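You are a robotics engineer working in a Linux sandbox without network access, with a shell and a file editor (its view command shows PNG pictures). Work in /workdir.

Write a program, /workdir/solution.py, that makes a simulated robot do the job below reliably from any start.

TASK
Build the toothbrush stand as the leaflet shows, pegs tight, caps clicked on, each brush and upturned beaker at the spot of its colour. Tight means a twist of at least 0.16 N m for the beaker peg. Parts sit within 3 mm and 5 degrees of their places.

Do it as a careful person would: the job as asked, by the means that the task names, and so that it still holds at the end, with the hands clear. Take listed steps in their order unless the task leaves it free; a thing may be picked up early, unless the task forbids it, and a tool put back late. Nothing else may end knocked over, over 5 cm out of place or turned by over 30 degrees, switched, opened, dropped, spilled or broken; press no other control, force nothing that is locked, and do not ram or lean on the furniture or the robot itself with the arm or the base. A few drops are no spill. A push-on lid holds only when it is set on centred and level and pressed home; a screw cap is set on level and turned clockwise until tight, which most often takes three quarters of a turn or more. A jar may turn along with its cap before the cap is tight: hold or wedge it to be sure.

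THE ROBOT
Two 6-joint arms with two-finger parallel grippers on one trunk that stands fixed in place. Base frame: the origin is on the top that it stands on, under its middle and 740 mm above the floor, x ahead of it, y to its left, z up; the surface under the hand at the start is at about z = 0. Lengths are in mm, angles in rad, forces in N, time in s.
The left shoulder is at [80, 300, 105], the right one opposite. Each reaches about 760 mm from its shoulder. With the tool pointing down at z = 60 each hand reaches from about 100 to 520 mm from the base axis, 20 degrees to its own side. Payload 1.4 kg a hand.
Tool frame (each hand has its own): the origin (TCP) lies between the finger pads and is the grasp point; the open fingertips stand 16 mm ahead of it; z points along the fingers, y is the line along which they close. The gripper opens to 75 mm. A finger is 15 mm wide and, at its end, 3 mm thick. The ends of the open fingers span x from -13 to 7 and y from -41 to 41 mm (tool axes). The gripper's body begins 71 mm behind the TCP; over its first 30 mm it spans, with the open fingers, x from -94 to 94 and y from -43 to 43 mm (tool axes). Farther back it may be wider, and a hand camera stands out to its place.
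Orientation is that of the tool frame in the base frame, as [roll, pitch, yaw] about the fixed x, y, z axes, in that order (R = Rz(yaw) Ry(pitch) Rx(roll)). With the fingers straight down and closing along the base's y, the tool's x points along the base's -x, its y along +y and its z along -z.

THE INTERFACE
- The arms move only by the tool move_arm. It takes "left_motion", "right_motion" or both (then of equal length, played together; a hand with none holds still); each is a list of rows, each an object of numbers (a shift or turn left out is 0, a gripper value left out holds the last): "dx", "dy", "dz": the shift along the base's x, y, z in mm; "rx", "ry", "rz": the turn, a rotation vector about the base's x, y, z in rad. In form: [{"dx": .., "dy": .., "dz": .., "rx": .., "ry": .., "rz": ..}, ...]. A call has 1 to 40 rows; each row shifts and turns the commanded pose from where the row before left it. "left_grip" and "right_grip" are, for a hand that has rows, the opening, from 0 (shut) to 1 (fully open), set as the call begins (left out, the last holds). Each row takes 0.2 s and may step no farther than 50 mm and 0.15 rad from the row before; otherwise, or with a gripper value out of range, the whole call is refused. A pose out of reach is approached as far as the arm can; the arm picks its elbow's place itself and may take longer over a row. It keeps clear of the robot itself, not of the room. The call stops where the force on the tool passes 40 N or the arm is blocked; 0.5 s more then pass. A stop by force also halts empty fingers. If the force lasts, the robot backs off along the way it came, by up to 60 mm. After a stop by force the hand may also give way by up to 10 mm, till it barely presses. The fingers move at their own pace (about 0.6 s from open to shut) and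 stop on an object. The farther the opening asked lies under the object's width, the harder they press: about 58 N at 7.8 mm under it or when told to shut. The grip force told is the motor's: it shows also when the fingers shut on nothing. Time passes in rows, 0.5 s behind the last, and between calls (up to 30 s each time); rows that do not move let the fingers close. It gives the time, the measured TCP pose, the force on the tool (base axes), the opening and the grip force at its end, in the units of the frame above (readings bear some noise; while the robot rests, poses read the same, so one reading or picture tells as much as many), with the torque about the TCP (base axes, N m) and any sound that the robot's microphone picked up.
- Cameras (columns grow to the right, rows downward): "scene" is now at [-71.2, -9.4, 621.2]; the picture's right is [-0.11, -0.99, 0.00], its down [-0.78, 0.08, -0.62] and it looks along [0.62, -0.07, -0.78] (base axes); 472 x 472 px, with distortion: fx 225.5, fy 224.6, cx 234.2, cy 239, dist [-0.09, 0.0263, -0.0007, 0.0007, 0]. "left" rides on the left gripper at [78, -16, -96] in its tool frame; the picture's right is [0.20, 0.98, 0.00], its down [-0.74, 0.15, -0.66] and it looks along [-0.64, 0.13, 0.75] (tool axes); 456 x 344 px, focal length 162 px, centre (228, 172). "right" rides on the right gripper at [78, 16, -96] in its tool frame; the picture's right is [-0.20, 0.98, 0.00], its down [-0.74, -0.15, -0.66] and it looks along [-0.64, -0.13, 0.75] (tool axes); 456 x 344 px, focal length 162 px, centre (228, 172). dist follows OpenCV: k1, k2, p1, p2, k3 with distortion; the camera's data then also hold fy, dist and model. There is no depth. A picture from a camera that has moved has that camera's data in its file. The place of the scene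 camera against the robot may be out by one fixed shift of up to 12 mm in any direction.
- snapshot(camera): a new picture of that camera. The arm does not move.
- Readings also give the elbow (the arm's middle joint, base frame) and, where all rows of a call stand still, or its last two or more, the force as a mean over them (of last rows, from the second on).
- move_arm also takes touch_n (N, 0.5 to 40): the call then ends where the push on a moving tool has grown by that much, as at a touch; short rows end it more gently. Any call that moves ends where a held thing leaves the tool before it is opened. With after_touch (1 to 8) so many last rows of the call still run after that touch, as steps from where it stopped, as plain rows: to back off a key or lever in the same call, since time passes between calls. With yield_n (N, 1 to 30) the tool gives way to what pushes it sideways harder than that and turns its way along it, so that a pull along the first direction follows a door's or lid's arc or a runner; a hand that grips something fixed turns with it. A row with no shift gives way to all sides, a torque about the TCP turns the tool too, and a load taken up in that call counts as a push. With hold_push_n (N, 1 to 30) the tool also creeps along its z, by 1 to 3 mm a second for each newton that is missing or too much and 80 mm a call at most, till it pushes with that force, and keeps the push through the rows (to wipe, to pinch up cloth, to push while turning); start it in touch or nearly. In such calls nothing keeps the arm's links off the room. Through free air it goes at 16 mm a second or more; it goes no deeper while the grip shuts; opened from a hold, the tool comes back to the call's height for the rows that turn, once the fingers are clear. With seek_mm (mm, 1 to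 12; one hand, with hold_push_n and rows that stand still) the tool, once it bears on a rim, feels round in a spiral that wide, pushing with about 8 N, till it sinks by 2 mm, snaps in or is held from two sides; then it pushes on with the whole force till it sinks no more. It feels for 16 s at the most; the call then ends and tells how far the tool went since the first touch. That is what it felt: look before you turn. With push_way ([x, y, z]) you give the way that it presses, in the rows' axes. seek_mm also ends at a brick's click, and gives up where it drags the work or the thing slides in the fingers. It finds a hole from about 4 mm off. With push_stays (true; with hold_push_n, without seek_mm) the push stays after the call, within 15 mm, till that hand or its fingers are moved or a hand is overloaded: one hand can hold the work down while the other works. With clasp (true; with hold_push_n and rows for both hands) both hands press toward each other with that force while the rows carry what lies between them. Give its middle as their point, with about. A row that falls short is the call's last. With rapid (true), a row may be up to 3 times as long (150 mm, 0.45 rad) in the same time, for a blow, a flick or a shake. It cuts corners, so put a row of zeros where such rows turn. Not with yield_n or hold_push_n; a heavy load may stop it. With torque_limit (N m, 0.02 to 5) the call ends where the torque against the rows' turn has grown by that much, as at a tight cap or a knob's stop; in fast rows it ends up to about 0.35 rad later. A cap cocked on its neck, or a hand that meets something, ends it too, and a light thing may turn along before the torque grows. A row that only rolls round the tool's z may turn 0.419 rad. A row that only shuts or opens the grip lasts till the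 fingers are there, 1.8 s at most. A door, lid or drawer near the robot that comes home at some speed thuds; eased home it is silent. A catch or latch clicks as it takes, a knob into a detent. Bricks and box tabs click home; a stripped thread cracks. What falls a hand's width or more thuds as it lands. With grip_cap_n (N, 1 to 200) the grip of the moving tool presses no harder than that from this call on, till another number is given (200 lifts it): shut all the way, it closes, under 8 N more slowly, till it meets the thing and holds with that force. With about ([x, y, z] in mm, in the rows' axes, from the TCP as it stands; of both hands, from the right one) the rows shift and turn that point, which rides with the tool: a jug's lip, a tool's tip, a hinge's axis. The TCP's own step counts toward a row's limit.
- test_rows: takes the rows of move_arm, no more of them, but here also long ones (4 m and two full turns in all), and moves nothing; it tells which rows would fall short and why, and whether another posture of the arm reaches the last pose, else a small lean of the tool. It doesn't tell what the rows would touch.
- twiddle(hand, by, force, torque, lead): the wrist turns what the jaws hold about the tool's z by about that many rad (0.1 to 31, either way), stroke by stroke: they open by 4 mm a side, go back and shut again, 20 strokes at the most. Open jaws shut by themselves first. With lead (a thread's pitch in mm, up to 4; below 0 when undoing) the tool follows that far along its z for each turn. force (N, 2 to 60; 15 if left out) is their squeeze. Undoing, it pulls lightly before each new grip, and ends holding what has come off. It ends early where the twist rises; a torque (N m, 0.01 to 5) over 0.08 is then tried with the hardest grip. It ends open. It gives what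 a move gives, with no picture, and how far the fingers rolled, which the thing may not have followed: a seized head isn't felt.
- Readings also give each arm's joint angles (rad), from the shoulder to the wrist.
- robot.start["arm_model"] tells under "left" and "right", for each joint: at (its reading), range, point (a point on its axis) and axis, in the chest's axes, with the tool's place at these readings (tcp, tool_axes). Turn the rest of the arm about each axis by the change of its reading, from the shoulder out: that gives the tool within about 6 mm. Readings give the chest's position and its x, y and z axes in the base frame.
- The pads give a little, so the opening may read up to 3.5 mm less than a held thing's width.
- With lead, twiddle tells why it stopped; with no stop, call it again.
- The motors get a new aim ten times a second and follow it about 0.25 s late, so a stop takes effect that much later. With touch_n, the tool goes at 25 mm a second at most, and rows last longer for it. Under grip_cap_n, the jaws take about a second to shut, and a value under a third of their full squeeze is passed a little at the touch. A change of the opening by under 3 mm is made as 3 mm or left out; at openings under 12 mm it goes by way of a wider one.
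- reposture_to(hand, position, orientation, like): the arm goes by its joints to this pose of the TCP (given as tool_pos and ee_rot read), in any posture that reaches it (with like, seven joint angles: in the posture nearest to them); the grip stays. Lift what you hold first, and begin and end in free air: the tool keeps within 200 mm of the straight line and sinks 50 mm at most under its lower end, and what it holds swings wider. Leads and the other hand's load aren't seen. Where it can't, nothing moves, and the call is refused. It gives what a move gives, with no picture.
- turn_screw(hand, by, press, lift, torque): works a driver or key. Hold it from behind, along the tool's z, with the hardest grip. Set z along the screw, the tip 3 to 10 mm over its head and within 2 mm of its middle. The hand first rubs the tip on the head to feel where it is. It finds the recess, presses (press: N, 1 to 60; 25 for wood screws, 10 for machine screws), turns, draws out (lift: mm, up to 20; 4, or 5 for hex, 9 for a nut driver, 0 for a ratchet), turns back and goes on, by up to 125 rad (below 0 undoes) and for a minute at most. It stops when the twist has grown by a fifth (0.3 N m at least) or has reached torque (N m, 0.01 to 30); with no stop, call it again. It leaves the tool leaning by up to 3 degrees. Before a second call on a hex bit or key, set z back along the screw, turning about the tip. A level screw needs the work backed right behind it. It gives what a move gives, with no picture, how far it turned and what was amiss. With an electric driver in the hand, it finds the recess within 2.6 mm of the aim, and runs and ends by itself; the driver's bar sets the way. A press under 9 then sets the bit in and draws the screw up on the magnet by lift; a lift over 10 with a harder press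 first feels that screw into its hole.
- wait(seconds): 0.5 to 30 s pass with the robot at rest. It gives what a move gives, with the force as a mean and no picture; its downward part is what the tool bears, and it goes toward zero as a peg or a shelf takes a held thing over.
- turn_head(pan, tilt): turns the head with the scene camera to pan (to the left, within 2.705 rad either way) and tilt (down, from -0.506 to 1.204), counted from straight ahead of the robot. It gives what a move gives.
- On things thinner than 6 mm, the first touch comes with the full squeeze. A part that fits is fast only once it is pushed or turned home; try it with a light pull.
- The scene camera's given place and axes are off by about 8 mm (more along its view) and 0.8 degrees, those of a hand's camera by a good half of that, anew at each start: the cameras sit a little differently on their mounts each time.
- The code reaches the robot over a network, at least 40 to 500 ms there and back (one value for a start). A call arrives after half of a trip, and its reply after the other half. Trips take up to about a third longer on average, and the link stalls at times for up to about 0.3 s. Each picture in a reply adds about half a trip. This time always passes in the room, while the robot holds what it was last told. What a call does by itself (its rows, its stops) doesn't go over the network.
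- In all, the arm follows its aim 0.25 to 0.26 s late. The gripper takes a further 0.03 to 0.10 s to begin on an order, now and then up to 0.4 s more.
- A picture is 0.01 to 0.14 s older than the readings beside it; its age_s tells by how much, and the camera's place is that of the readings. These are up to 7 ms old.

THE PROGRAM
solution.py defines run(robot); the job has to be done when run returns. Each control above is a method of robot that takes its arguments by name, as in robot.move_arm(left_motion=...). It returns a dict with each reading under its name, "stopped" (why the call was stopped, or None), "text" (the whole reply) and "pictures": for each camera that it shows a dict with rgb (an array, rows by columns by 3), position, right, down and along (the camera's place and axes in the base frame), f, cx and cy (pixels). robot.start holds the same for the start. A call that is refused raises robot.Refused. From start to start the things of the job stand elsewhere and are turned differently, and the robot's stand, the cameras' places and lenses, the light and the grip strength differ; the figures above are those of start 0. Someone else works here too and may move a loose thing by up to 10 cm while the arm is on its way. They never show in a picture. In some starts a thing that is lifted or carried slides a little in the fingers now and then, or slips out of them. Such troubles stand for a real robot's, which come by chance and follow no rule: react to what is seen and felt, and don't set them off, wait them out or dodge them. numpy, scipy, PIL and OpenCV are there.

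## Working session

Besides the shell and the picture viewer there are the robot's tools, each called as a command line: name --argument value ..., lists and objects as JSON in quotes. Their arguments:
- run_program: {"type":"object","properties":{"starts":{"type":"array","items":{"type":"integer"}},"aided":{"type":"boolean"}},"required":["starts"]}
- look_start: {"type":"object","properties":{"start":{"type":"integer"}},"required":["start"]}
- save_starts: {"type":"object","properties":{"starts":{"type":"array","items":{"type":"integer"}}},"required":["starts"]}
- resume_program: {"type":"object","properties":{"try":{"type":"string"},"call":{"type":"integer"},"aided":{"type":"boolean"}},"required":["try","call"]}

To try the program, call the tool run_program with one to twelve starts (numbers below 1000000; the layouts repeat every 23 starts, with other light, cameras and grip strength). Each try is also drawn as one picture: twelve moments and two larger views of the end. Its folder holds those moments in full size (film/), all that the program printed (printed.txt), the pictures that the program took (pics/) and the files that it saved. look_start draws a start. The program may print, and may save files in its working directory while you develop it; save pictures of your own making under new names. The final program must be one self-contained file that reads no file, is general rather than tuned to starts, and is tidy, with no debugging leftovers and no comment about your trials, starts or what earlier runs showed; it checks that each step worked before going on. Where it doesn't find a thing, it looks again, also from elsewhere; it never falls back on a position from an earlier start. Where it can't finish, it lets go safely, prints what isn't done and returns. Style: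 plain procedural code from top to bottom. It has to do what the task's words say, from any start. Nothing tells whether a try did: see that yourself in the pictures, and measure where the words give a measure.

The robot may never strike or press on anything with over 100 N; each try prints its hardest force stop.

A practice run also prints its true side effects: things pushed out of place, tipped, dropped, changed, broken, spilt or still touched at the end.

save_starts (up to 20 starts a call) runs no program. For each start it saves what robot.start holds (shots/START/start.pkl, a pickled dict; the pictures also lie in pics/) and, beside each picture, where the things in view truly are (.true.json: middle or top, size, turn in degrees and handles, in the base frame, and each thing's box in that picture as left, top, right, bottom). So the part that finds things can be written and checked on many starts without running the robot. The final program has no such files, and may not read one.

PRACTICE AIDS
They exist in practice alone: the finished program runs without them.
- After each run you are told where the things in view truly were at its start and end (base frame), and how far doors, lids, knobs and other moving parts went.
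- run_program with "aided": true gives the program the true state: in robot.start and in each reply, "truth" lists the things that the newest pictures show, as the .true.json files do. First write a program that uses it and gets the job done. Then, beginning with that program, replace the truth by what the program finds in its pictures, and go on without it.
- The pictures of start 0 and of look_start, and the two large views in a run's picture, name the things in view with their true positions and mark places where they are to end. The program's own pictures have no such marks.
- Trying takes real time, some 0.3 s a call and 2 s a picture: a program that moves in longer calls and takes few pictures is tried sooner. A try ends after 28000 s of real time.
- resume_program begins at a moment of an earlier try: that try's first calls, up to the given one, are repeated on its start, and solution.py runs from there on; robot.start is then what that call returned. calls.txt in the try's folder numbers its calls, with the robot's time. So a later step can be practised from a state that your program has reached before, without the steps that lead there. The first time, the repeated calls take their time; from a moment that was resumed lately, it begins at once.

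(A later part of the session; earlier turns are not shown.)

View /workdir/v/a.png

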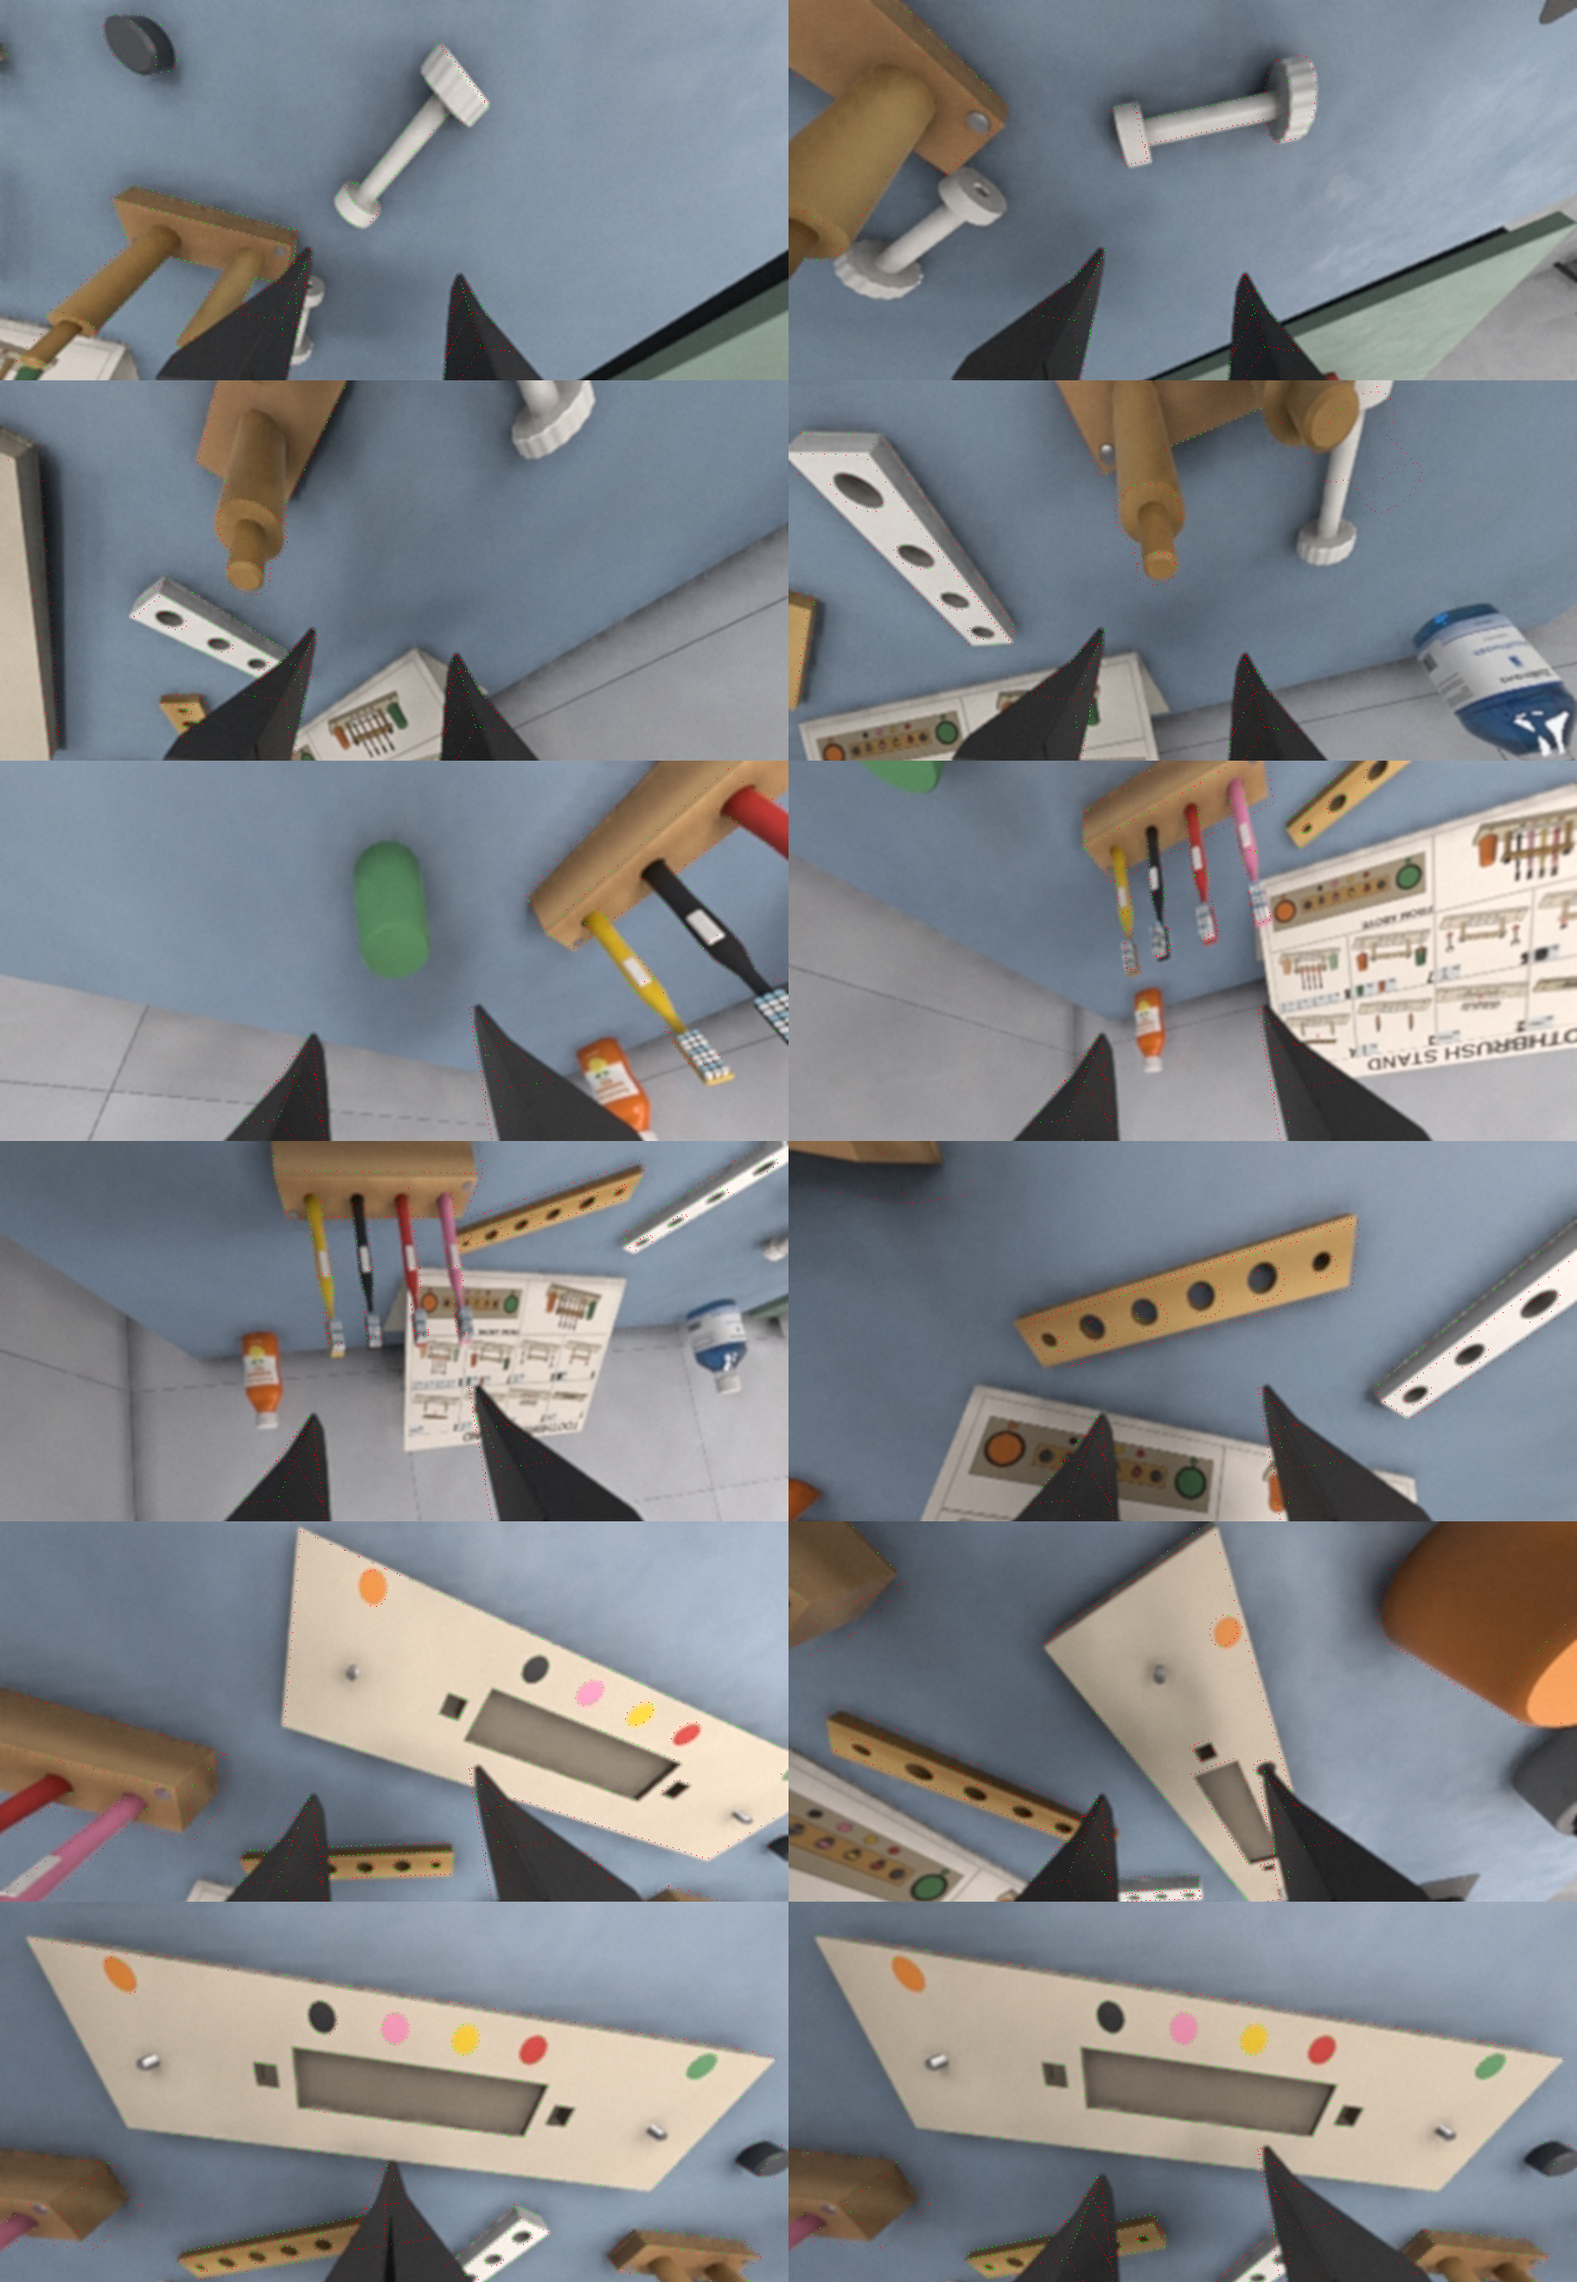

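```bash
cd /workdir; python3 - <<'E'
s=open('src/a_geometry.py').read()
s=s.replace('''    A "body" has its thing's colour, a "mark" is a hole or spot on a face, and a "blind" solid is only in the way.''','''    A "body" has its thing's paint, and so has a "smooth" one, which shows no creases. A "mark" is a hole or a
    spot on a face. A "blind" solid is only in the way.''')
open('src/a_geometry.py','w').write(s)
s=open('src/c_arm.py').read()
s=s.replace('"body" if k < 3','"smooth" if k < 3')
open('src/c_arm.py','w').write(s)
E
cat > dev/dims.py <<'E'
from h import *
import os,t2
from scipy.spatial import cKDTree
def builders(m):
    box,cone,disc,patch,loft=m.box,m.cone,m.disc,m.patch,m.loft
    B={}
    B['foot']=(dict(top=20,L=360,W=90,rl=141.7,rw=33.6,b1=18,b2=54,by=-32,bd=14,sx=86.3,sw=12.9,cx=145.6,cy=-36.5,cd=13),lambda p:[box(0,0,0,p.top,p.L,p.W),patch(0,0,p.top,p.rl,p.rw)]+[disc(x,p.by,p.top,p.bd) for x in(-p.b2,-p.b1,p.b1,p.b2)]+[s for k in(-1,1) for s in(patch(k*p.sx,0,p.top,p.sw,p.sw),disc(k*p.cx,p.cy,p.top,p.cd),cone(k*p.cx,0,p.top,31,6,6,'blind'))])
    B['holder']=(dict(h=20,L=110,W=40),lambda p:[box(0,0,0,p.h,p.L,p.W)])
    B['rack']=(dict(h=50,L=170,W=36),lambda p:[box(0,0,0,p.h,p.L,p.W)])
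    B['dish']=(dict(h=19,L=140,W=32,b1=18,b2=54,d=17),lambda p:[box(0,0,0,p.h,p.L,p.W)]+[disc(x,0,p.h,p.d) for x in(-p.b2,-p.b1,p.b1,p.b2)])
    B['bridge']=(dict(h=12,L=204,W=34,b1=18,b2=54,d=19,sx=86.3,sd=11),lambda p:[box(0,0,0,p.h,p.L,p.W)]+[disc(x,0,p.h,p.d) for x in(-p.b2,-p.b1,p.b1,p.b2)]+[disc(x,0,p.h,p.sd) for x in(-p.sx,p.sx)])
    B['post']=(dict(z1=13,z2=93,z3=115,d=19,pd=10),lambda p:[box(0,0,0,p.z1,12,12),cone(0,0,p.z1,p.z2,p.d,p.d),cone(0,0,p.z2,p.z3,p.pd,p.pd)])
    B['cap']=(dict(h=17,d0=21,d1=21),lambda p:[cone(0,0,0,p.h,p.d0,p.d1)])
    B['peg']=(dict(z1=12,z2=83,z3=95,d0=26,d1=11,d2=35),lambda p:[cone(0,0,0,p.z1,p.d0,p.d0),cone(0,0,p.z1,p.z2,p.d1,p.d1),cone(0,0,p.z2,p.z3,p.d2,p.d2)])
    B['beaker']=(dict(h=86,d0=56,d1=47),lambda p:[cone(0,0,0,p.h,p.d0,p.d1)])
    B['brush']=(dict(d=12,z1=130,z2=155,dn=5,w=12,t=4.5,l0=98,l1=118,lw=7),lambda p:[cone(0,0,0,p.z1,p.d,p.d,'smooth'),cone(0,0,p.z1,p.z2,p.d,p.dn,'smooth'),box(0,0,p.z2,185,p.w,p.t,'smooth'),box(0,-7,157,183,11,10,'blind'),box(0,-6.3,p.l0,p.l1,p.lw,.04,'mark')])
    def hand(p,gap):
        m.FINGER_CUTS=[(p.z0,p.f0,p.b0,p.t0),(0,p.f1,p.b1,p.t1),(-15,p.f2,p.b2,p.t2),(-35,p.f3,p.b3,p.t3),(-62,7,-70,24)];return m.hand_solids(gap)
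    B['hand']=(dict(z0=15,f0=6,b0=4,t0=1.5,f1=7,b1=-8,t1=4.5,f2=7,b2=-20,t2=9,f3=7,b3=-35,t3=17),hand)
    return B
def apply(m,P):
    for k,(d,f) in builders(m).items():
        p=m.Bag(**{**d,**P.get(k,{})})
        if k=='hand': f(p,75)
        else: m.KINDS[k].solids=f(p)
def replay6(m,run,start):
    st=pickle.load(open(f'shots/{start}/start.pkl','rb'));m.set_up(m.Bag(start=st));W=m.world
    v=m.view_of('scene',st['pictures']['scene']);m.map_table(v);ent=[];views=[]
    f=W.things[0];m.believe(f,m.shift(258,-60)@m.turn(2,-np.pi/2) if start in(0,3,8,11) else 0,np.eye(6)*1e-5)
    f.pose=None;m.search(f,v)
    for t in W.things[1:]:
        if t.name not in('leaflet','post','brush','rack'): m.search(t,v)
    for e in pickle.load(open(run+'/log.pkl','rb')):
        if e[0]=='go':
            for a in W.arms:
                if a.side==e[1]: a.aim=m.solve(a.shoulder,e[2])
                a.gap=e[4][a.side+'_finger_gap'];m.note_joints(a,m.solve(a.shoulder,m.pose_in(e[4],a.side)))
        else:
            v=m.view_of(e[1],e[3]['pictures'][e[1]]);views.append(v)
            for t in W.things:
                if t.pose is not None and m.track(t,v): ent.append((t,v,t.sighting))
    return views,ent
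def gather(m,views,ent,acc,P):
    B=builders(m)
    ent=[(t,v,s.best,s) for t,v,s in ent if v.arm]
    for v in views[8::3]+views[-6:]:
        if v.arm: ent.append((v.hands[v.arm.side],v,np.linalg.inv(v.arm.mount.pose),None))
    for t,v,pose,s in ent:
        if t.name not in B: continue
        d,f=B[t.name];d={**d,**P.get(t.name,{})};mk=(lambda dd:f(m.Bag(**dd),t.gap)) if t.name=='hand' else (lambda dd:f(m.Bag(**dd)))
        if s is None: e=m.visible_edges(v,m.stage(v),t,pose)
        else: e=s.edges;pose=s.pose
        if len(e.points)<10: continue
        off,found=m.match_edges(v,t.paint,e,2.5);A=m.edge_slopes(v,e,pose)
        key=(t.name,getattr(t,'gap',0))
        if key not in cache: cache[key]=[mk(d)]+[mk({**d,k:d[k]+.05}) for k in d]
        S=cache[key];base=S[0];J=np.zeros((len(off),len(d)))
        # each edge point as a blend of its edge's two corners
        A0=np.concatenate([x.corners[x.edges[:,0]] for x in base if x.role!='blind']);B0=np.concatenate([x.corners[x.edges[:,1]] for x in base if x.role!='blind'])
        w=np.clip(((e.points[:,None]-A0)*(B0-A0)).sum(2)/((B0-A0)**2).sum(1),0,1);k=np.linalg.norm(A0+w[...,None]*(B0-A0)-e.points[:,None],axis=2).argmin(1);w=w[np.arange(len(k)),k][:,None]
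        for j,sol in enumerate(S[1:]):
            A1=np.concatenate([x.corners[x.edges[:,0]] for x in sol if x.role!='blind']);B1=np.concatenate([x.corners[x.edges[:,1]] for x in sol if x.role!='blind'])
            J[:,j]=(A[:,:3]*((A1-A0)[k]*(1-w)+(B1-B0)[k]*w)).sum(1)/.05
        p0=m.untwist(np.linalg.inv(pose)@m.expected(t,v)[0]);dist=np.linalg.norm(pose[:3,3])
        c=-pose[:3,3]@pose[:3,:3];G=m.adjoint(m.shift(*c))*[.4,.4,.4,.002,.002,.002]
        acc.setdefault(t.name,[]).append(dict(A=A,J=J,r=off,f=found&(np.abs(off)<2.6),p0=p0,G=G,id=(id(m.world),id(t) if t.name!='hand' else v.arm.side),T=np.diag([.5,.5,.7,.003,.003,.003]) if t.name=='hand' else m.doubt_of(t.pose,2,.05,.03 if t.name in('post','brush') else .001,.03)))
def solve(name,E,d,sd):
    ids=sorted({e['id'] for e in E},key=str);n=len(d);N=n+6*len(ids);x=np.zeros(N);loc=[np.zeros(6) for e in E]
    for it,sc in enumerate((2,1,.6,.4,.4,.4)):
        H=np.eye(N);H[:n,:n]=np.diag(1/sd**2);g=np.zeros(N);back=[];res=[]
        for i,e in enumerate(E):
            k=n+6*ids.index(e['id']);D=np.zeros((len(e['r']),N));D[:,:n]=e['J'];D[:,k:k+6]=e['A']@e['T'];L=e['A']@e['G'];r=e['r']-e['A']@e['p0']
            mis=r-D@x-L@loc[i];w=e['f']/(1+(mis/sc)**2)/.5**2;res.append(mis[e['f']])
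            Hl=np.linalg.inv(L.T*w@L+np.eye(6));C=D.T*w@L;H+=D.T*w@D-C@Hl@C.T;g+=D.T*w@r-C@Hl@(L.T*w@r);back.append((Hl,L.T*w@r,C))
        x=np.linalg.solve(H,g);loc=[Hl@(b-C.T@x) for Hl,b,C in back]
    s=np.sqrt(np.diag(np.linalg.inv(H)))[:n]
    new={k:round(float(d[k]+x[j]),2) for j,k in enumerate(d)}
    print(name,len(E),'mad %.2f'%np.median(np.abs(np.concatenate(res))),' '.join(f'{k}={new[k]}({s[j]:.2f})' for j,k in enumerate(d)))
    return new
if __name__=='__main__':
  P=json.load(open('dev/dims.json')) if os.path.exists('dev/dims.json') else {}
  for it in range(int(sys.argv[1])):
    acc={};keep=[]
    for run in sys.argv[2].split(','):
        m=load();apply(m,P);cache={};keep.append(m.world)
        views,ent=t2.replay(m,verbose=False) if run=='7' else replay6(m,f'runs/006_start{run}',int(run))
        gather(m,views,ent,acc,P)
        for v in views: v.maps=v.light=v.colours=v.rgb=None
        print(run,[(m.untwist(np.linalg.inv(a.shoulder)@a.base.pose)*[1,1,1,1e3,1e3,1e3]).round() for a in m.world.arms])
    for k,E in acc.items():
        d={**builders(m)[k][0],**P.get(k,{})};fix={'foot':'LW','dish':'hLW','bridge':'hLW','post':('z3','z1'),'peg':('z3',),'beaker':('h',),'cap':('h',)}.get(k,())
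        P[k]=solve(k,E,d,np.array([.15 if q in fix else 3 for q in d]))
    json.dump(P,open('dev/dims.json','w'))
E
time OMP_NUM_THREADS=1 python3 dev/dims.py 4 7 | tail -12;  time OMP_NUM_THREADS=1 python3 dev/dims.py 2 7,0,3,8,11 | tail -17
```

```text
hand 21 mad 0.13 z0=14.44(0.16) f0=6.41(0.37) b0=-4.55(0.43) t0=2.93(0.09) f1=7.1(0.38) b1=-17.22(0.40) t1=4.78(0.10) f2=7.44(0.38) b2=-27.29(0.39) t2=7.62(0.11) f3=8.09(0.43) b3=-36.23(0.48) t3=15.47(0.25)
7 [array([-15.,   1.,  -0.,  -3.,  -6.,  -1.]), array([  2.,  -1.,  -2.,   2., -11.,   0.])]
holder 28 mad 0.12 h=19.52(0.08) L=109.86(0.13) W=39.95(0.08)
post 29 mad 0.14 z1=13.0(0.15) z2=93.28(0.14) z3=114.21(0.11) d=18.74(0.04) pd=8.86(0.05)
peg 16 mad 0.11 z1=12.25(0.08) z2=82.61(0.09) z3=95.01(0.09) d0=27.85(0.08) d1=11.7(0.05) d2=35.21(0.13)
foot 24 mad 0.09 top=19.21(0.08) L=360.71(0.12) W=89.96(0.04) rl=141.69(0.08) rw=33.39(0.03) b1=18.12(0.04) b2=54.35(0.04) by=-31.92(0.03) bd=13.71(0.03) sx=86.29(0.05) sw=12.73(0.05) cx=145.87(0.07) cy=-36.48(0.04) cd=12.89(0.06)
dish 28 mad 0.15 h=17.89(0.07) L=140.04(0.11) W=32.17(0.06) b1=18.05(0.08) b2=54.09(0.09) d=15.31(0.08)
beaker 10 mad 0.14 h=86.04(0.12) d0=55.59(0.23) d1=46.31(0.25)
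bridge 28 mad 0.11 h=11.43(0.06) L=203.49(0.12) W=33.58(0.05) b1=17.98(0.06) b2=53.96(0.07) d=16.7(0.06) sx=85.89(0.09) sd=9.39(0.10)
rack 18 mad 0.15 h=49.36(0.09) L=168.04(0.29) W=39.66(0.10)
brush 18 mad 0.21 d=11.13(0.06) z1=120.63(0.44) z2=154.53(0.49) dn=2.98(0.24) w=11.42(0.36) t=1.27(0.78) l0=96.61(0.35) l1=118.57(0.33) lw=6.03(0.13)
hand 21 mad 0.13 z0=14.23(0.16) f0=6.36(0.37) b0=-4.57(0.43) t0=2.92(0.10) f1=7.14(0.37) b1=-17.06(0.40) t1=4.73(0.09) f2=7.77(0.38) b2=-27.08(0.40) t2=7.21(0.12) f3=8.64(0.45) b3=-36.82(0.48) t3=14.7(0.28)
cap 16 mad 0.11 h=16.5(0.13) d0=20.21(0.16) d1=20.93(0.07)
7 [array([-15.,   1.,  -1.,  -3.,  -7.,  -2.]), array([  2.,  -1.,  -2.,   2., -12.,   0.])]
0 [array([-22.,  -0.,   1.,  -1., -13.,   1.]), array([ -5.,  -4.,  -2.,   1., -18.,   0.])]
3 [array([-14.,   1.,   2.,  -7., -17.,  -2.]), array([ -3.,  -1.,  -1.,  -1., -11.,  -1.])]
8 [array([  7.,  -1.,  -6.,  -3., -17.,  -1.]), array([-12.,   0.,  -4.,   6., -23.,   0.])]
11 [array([  1.,   2.,   1.,  -3., -14.,  -0.]), array([ -7.,   0.,  -3.,  -2., -14.,  -1.])]
holder 145 mad 0.14 h=19.51(0.04) L=109.75(0.09) W=40.04(0.05)
post 29 mad 0.14 z1=13.0(0.15) z2=92.93(0.14) z3=113.87(0.11) d=18.73(0.05) pd=8.86(0.05)
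peg 50 mad 0.17 z1=12.23(0.07) z2=82.51(0.08) z3=94.86(0.08) d0=27.86(0.08) d1=11.63(0.04) d2=34.66(0.12)
foot 228 mad 0.09 top=17.81(0.03) L=361.69(0.06) W=90.25(0.02) rl=142.19(0.04) rw=33.47(0.01) b1=18.13(0.02) b2=54.41(0.02) by=-31.97(0.01) bd=13.68(0.01) sx=86.53(0.02) sw=12.78(0.02) cx=146.08(0.03) cy=-36.52(0.02) cd=12.86(0.03)
dish 194 mad 0.13 h=17.59(0.03) L=140.29(0.07) W=32.1(0.03) b1=18.03(0.03) b2=54.13(0.04) d=15.32(0.03)
bridge 294 mad 0.10 h=11.45(0.02) L=203.95(0.07) W=33.69(0.02) b1=18.01(0.03) b2=54.06(0.03) d=16.5(0.03) sx=86.1(0.04) sd=9.25(0.04)
rack 18 mad 0.14 h=49.37(0.09) L=168.29(0.29) W=39.72(0.10)
brush 17 mad 0.22 d=11.22(0.06) z1=119.1(0.49) z2=154.52(0.49) dn=3.35(0.22) w=11.61(0.42) t=0.87(0.92) l0=96.41(0.36) l1=118.5(0.34) lw=6.04(0.13)
beaker 183 mad 0.15 h=85.85(0.05) d0=55.56(0.06) d1=45.76(0.05)
hand 125 mad 0.15 z0=12.18(0.07) f0=6.36(0.17) b0=-4.5(0.20) t0=2.7(0.04) f1=7.25(0.17) b1=-15.62(0.18) t1=4.38(0.04) f2=7.69(0.17) b2=-25.63(0.18) t2=6.54(0.04) f3=8.82(0.20) b3=-39.18(0.19) t3=13.62(0.11)
cap 15 mad 0.11 h=16.26(0.13) d0=20.31(0.14) d1=20.98(0.07)
real	0m41.576s
user	0m39.761s
sys	0m0.766s

real	1m46.565s
user	1m41.263s
sys	0m1.229s
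```

```bash
cd /workdir; python3 - <<'E'
import json
P=json.load(open('dev/dims.json'));P['foot']=dict(top=20,L=360,W=90,rl=141.4,rw=33.35,b1=18,b2=54,by=-31.85,bd=13.65,sx=86,sw=12.72,cx=145.4,cy=-36.4,cd=12.8);json.dump(P,open('dev/dims.json','w'))
s=open('dev/dims.py').read()
s=s.replace("        P[k]=solve(k,E,d,np.array([.15 if q in fix else 3 for q in d]))","        P[k]=solve(k,E,d,np.array([(.001 if k=='foot' else .15) if q in fix else 3 for q in d]))").replace("'foot':'LW'","'foot':('top','L','b2')")
open('dev/dims.py','w').write(s)
E
OMP_NUM_THREADS=1 python3 dev/dims.py 2 7,0,3,8,11 | tail -16
python3 - <<'E'
import sys; sys.path.insert(0,'/workdir/dev')
from mont import *
S=snaps('/workdir/runs/007_start3/log.pkl')
g=lambda i:np.asarray(S[i][3]['pictures'][S[i][1]]['rgb'])
z=lambda a,f:cv2.resize(a,None,fx=f,fy=f,interpolation=cv2.INTER_CUBIC)
mont([z(g(14)[20:160,0:140],5),z(g(22)[40:160,330:456],5),z(g(13)[40:140,60:180],6),z(g(6)[20:180,10:170],4),z(g(25)[60:160,140:300],4.5),z(g(0)[0:60,40:120],9)],3,'/workdir/v/a.png')
E
```

```text
7 [array([-16.,   1.,  -1.,  -3.,  -4.,  -1.]), array([  2.,  -1.,  -1.,   1., -12.,   0.])]
0 [array([-19.,   0.,   1.,   2., -11.,   0.]), array([ -4.,  -3.,  -2.,  -1., -18.,  -1.])]
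3 [array([-13.,   1.,   2.,  -4., -16.,  -2.]), array([-1., -0., -0., -4., -9., -1.])]
8 [array([  5.,  -1.,  -3.,  -1., -12.,  -1.]), array([-13.,   1.,  -2.,   7., -19.,   1.])]
11 [array([  4.,   2.,   1.,  -2., -15.,  -1.]), array([ -6.,   0.,  -3.,  -2., -15.,  -1.])]
holder 169 mad 0.14 h=19.52(0.04) L=109.71(0.09) W=39.93(0.05)
post 29 mad 0.13 z1=12.99(0.15) z2=92.82(0.14) z3=113.67(0.11) d=18.72(0.05) pd=8.85(0.05)
peg 51 mad 0.17 z1=12.22(0.07) z2=82.44(0.08) z3=94.81(0.08) d0=27.85(0.08) d1=11.62(0.04) d2=34.53(0.12)
cap 34 mad 0.12 h=15.69(0.10) d0=20.3(0.12) d1=20.92(0.05)
foot 228 mad 0.10 top=20.0(0.00) L=360.0(0.00) W=89.64(0.02) rl=141.49(0.03) rw=33.26(0.01) b1=18.04(0.01) b2=54.0(0.00) by=-31.79(0.01) bd=13.61(0.01) sx=86.1(0.02) sw=12.71(0.02) cx=145.43(0.02) cy=-36.32(0.02) cd=12.8(0.03)
dish 195 mad 0.13 h=17.55(0.03) L=140.2(0.07) W=32.07(0.03) b1=18.03(0.03) b2=54.09(0.04) d=15.3(0.03)
bridge 292 mad 0.10 h=11.43(0.02) L=203.86(0.06) W=33.65(0.02) b1=18.02(0.02) b2=54.07(0.03) d=16.54(0.02) sx=86.1(0.03) sd=9.29(0.03)
rack 18 mad 0.14 h=49.39(0.09) L=168.32(0.28) W=39.73(0.10)
brush 18 mad 0.23 d=11.21(0.06) z1=118.43(0.45) z2=154.74(0.44) dn=3.29(0.21) w=11.24(0.26) t=1.35(0.68) l0=96.54(0.34) l1=118.48(0.31) lw=6.02(0.13)
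beaker 186 mad 0.15 h=85.72(0.05) d0=55.43(0.06) d1=45.8(0.05)
hand 125 mad 0.15 z0=12.12(0.07) f0=6.16(0.17) b0=-4.82(0.20) t0=2.66(0.05) f1=6.89(0.17) b1=-15.95(0.18) t1=4.47(0.04) f2=7.37(0.17) b2=-25.9(0.18) t2=6.66(0.04) f3=8.54(0.20) b3=-39.38(0.19) t3=13.66(0.11)
```

View /workdir/v/a.png

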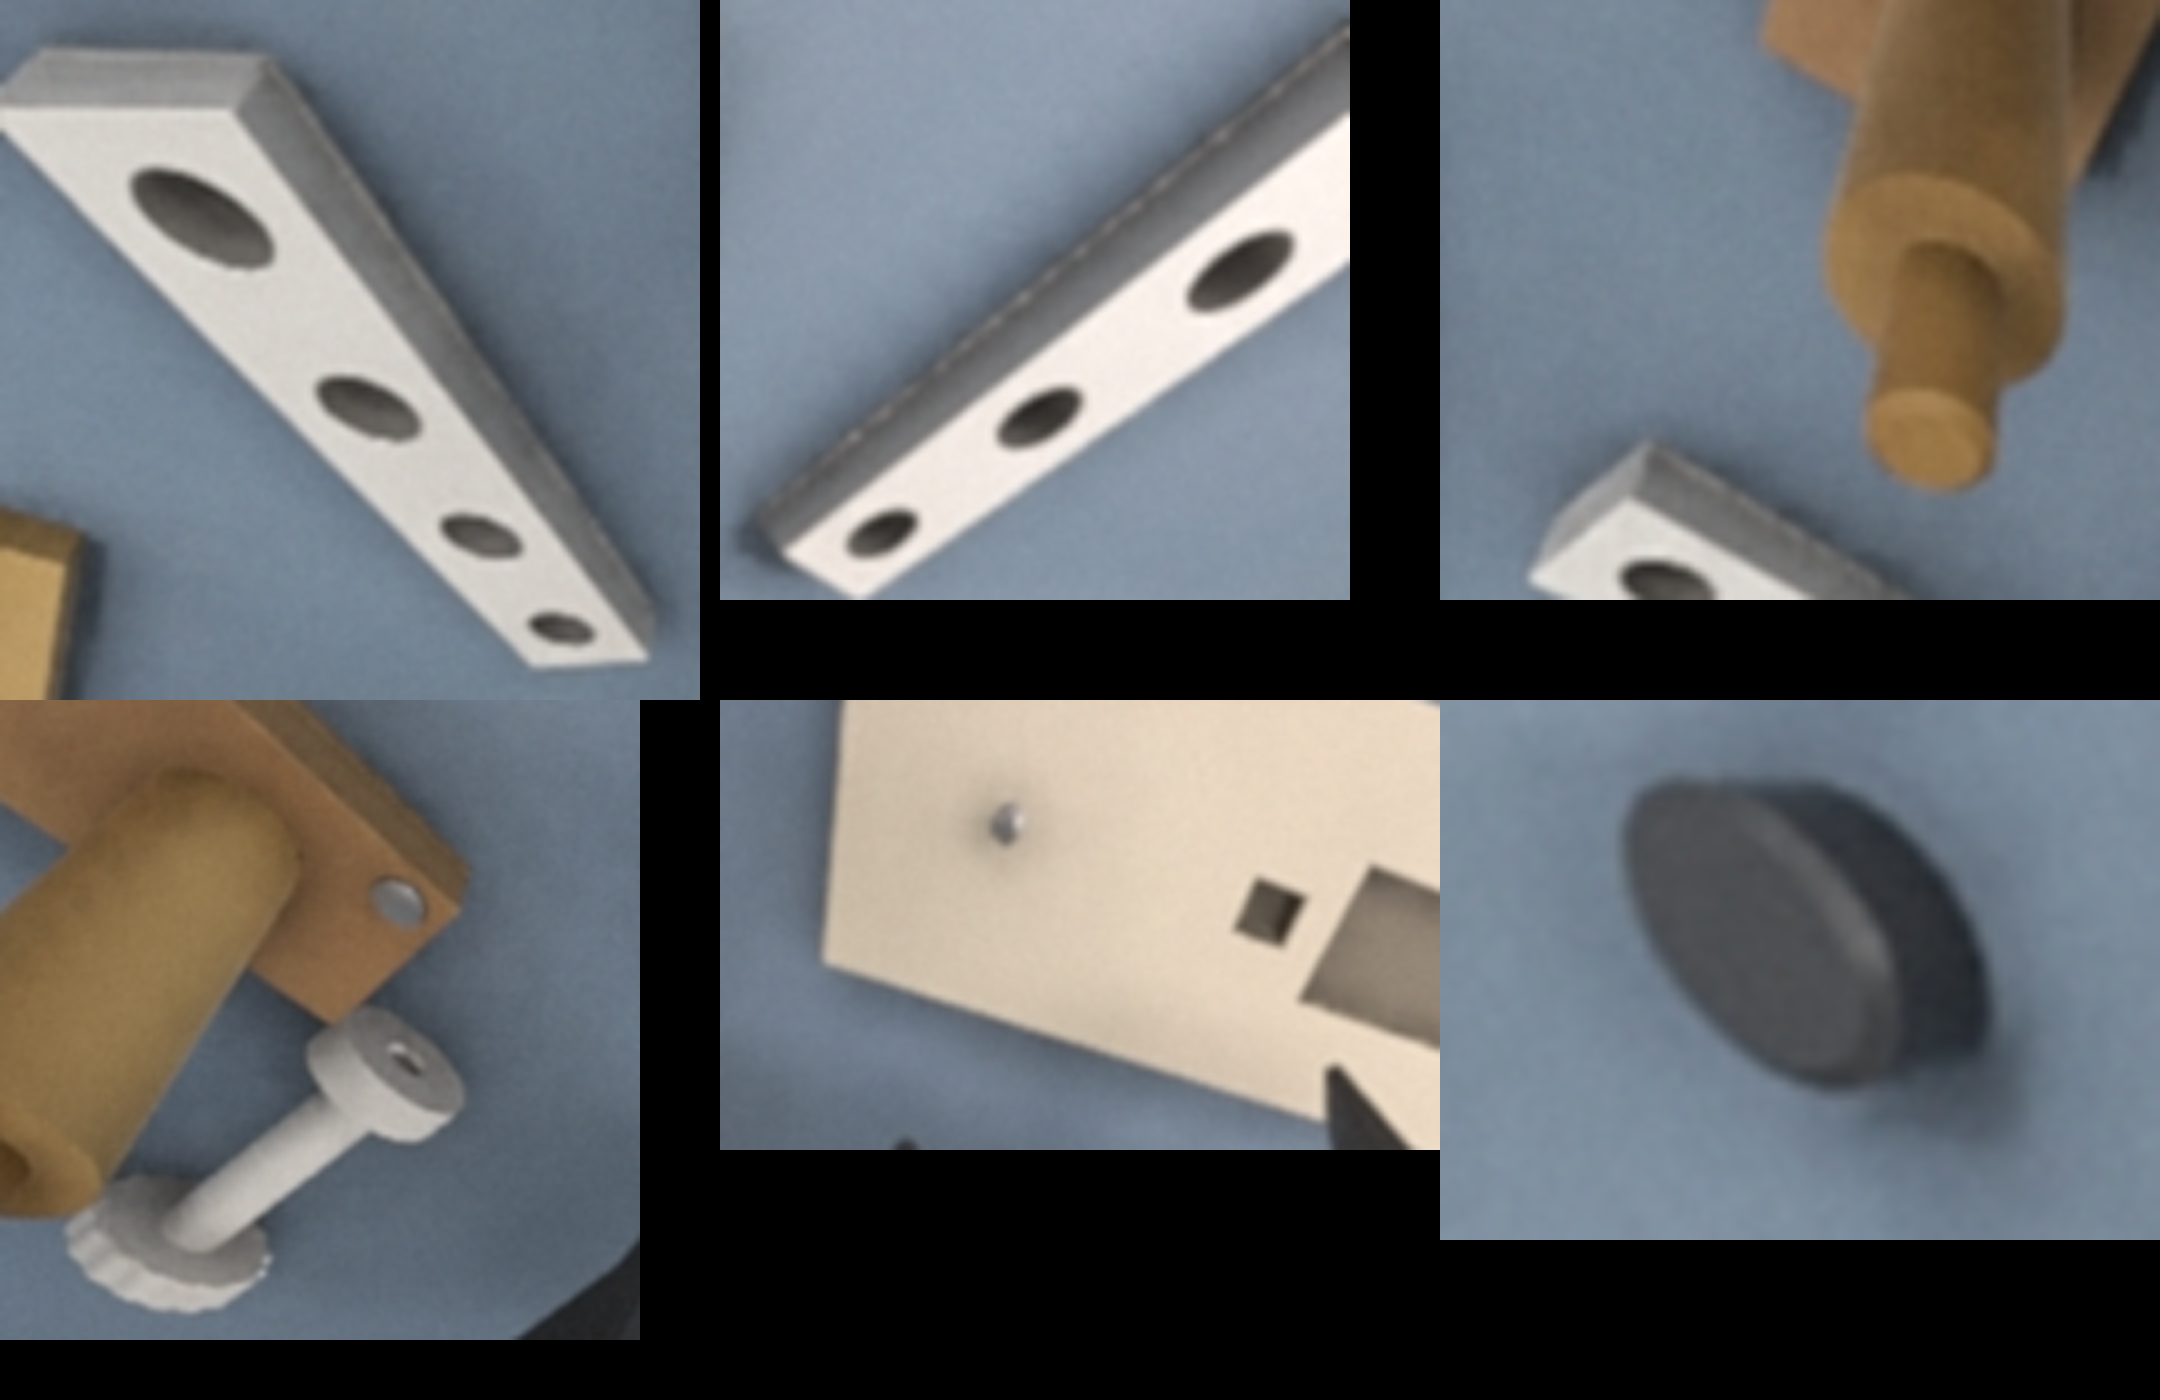

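```bash
cd /workdir; python3 - <<'E'
import re
s=open('src/b_parts.py').read()
a=s.index('FOOT_TOP, SOCKET_X');b=s.index('def lying')
s=s[:a]+'''FOOT_TOP, SOCKET_X, STUD_X, BRUSH_X = 20.5, 86.0, 145.3, (-54, -18, 18, 54)

FOOT = [box(0, 0, 0.5, FOOT_TOP, 359.7, 89.6), patch(0, 0, FOOT_TOP, 141.4, 33.25)] \\
    + [disc(x, -31.8, FOOT_TOP, 13.6) for x in BRUSH_X] \\
    + [solid for side in (-1, 1) for solid in (
        patch(side * SOCKET_X, 0, FOOT_TOP, 12.7, 12.7), disc(side * STUD_X, -36.3, FOOT_TOP, 12.8),
        cone(side * STUD_X, 0, FOOT_TOP, 31, 6, 6, "blind"))]
LEAFLET = [loft(*[[(x, -96, 0), (x, 39, 265), (x, 96, 0)] for x in (-210, 210)])]
HOLDER = [box(0, 0, 0.5, 20, 109.7, 39.9)]
RACK = [box(0, 0, 0.5, 50, 168.2, 39.7)]
DISH = [box(0, 0, 0.5, 18.2, 140, 32)] + [disc(x, 0, 18.2, 15.3) for x in BRUSH_X]
POST = [box(0, 0, 0, 13, 12, 12), cone(0, 0, 13, 93.3, 18.7, 18.7), cone(0, 0, 93.3, 114.3, 8.85, 8.85)]
BRIDGE = [box(0, 0, 0.5, 12, 203.7, 33.65)] + [disc(x, 0, 12, 16.55) for x in BRUSH_X] \\
    + [disc(x, 0, 12, 9.3) for x in (-SOCKET_X, SOCKET_X)]
CAP = [cone(0, 0, 0.5, 16.5, 20.6, 20.9)]
PEG = [cone(0, 0, 0, 12.2, 27.85, 27.85), cone(0, 0, 12.2, 82.5, 11.6, 11.6), cone(0, 0, 82.5, 94.9, 34.8, 34.8)]
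BEAKER = [cone(0, 0, 0.3, 86.2, 55.5, 45.8)]
BRUSH = [cone(0, 0, 0, 119, 11.2, 11.2, "smooth"), cone(0, 0, 119, 154.5, 11.2, 4, "smooth"),
         box(0, 0, 154.5, 185, 11.5, 3, "smooth"), box(0, -7, 157, 183, 11, 10, "blind"),
         box(0, -6.3, 96.5, 118.5, 6, 0.04, "mark")]


'''+s[b:]
s=s.replace("lying(13, 18, 83)","lying(14, 18, 82.5)")
open('src/b_parts.py','w').write(s)
s=open('src/c_arm.py').read()
s=re.sub(r'FINGER_CUTS = .*','FINGER_CUTS = [(12.1, 6.2, -4.8, 2.65), (0, 6.9, -16, 4.5), (-15, 7.4, -25.9, 6.7), (-35, 8.5, -39.4, 13.7), (-62, 9, -70, 28)]',s)
open('src/c_arm.py','w').write(s)
E
cat > dev/t3.py <<'E'
from h import *
import t2
m=load();views,ent=t2.replay(m,verbose=False);ims=[]
for i in (29,32,35,38,41,30,33,36,39):
    v=views[i+1];im=overlay(m,v,5,True)
    c=m.pixels_of(v,m.carry(np.linalg.inv(m.eye_of(v)[0])@m.true_frames(m.world.arms[1],v.joints['right'])[6],[-20,0,-80]))*5
    x,y=np.clip(c-330,0,None).astype(int);ims.append(im[y:y+660,x:x+660])
mont(ims,3,'v/a.png')
ims=[]
for s in (13,16,6,22):
    m=load();st=pickle.load(open(f'shots/{s}/start.pkl','rb'));m.set_up(m.Bag(start=st));W=m.world
    v=m.view_of('scene',st['pictures']['scene']);m.map_table(v);m.search(W.things[0],v)
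    t=[t for t in json.load(open(f'shots/{s}/pics/000_scene.true.json'))['things'] if t['name']=='leaflet'][0]
    f=W.things[0].pose;true={13:(258,-60,-90),16:(258,-110,-90),6:(258,-60,-90),22:(211,199,-135)}[s];print(f[:3,3],t['centre'])
    W.things[1].pose=f@np.linalg.inv(m.shift(*true[:2])@m.turn(2,np.radians(true[2])))@m.shift(*t['centre'][:2])@m.turn(2,np.radians(t['yaw']))
    im=overlay(m,v,2,True);P=m.pixels_of(v,m.carry(np.linalg.inv(m.eye_of(v)[0])@W.things[1].pose,m.LEAFLET[0].corners))*2
    for a,b in m.LEAFLET[0].edges[:,:2]: cv2.line(im,tuple(map(int,P[a])),tuple(map(int,P[b])),(255,0,255))
    ims.append(im)
mont(ims,2,'v/b.png',.9)
E
OMP_NUM_THREADS=1 python3 dev/t3.py
```

```text
[270.45 -59.31  -0.  ] [591.0, -99.0, 133.0]
[ 268.95 -121.72   -0.  ] [609.0, -62.0, 133.0]
[262.83 -73.13  -0.  ] [518.0, -68.0, 133.0]
[210.64 214.86  -0.  ] [545.0, -11.0, 133.0]
```

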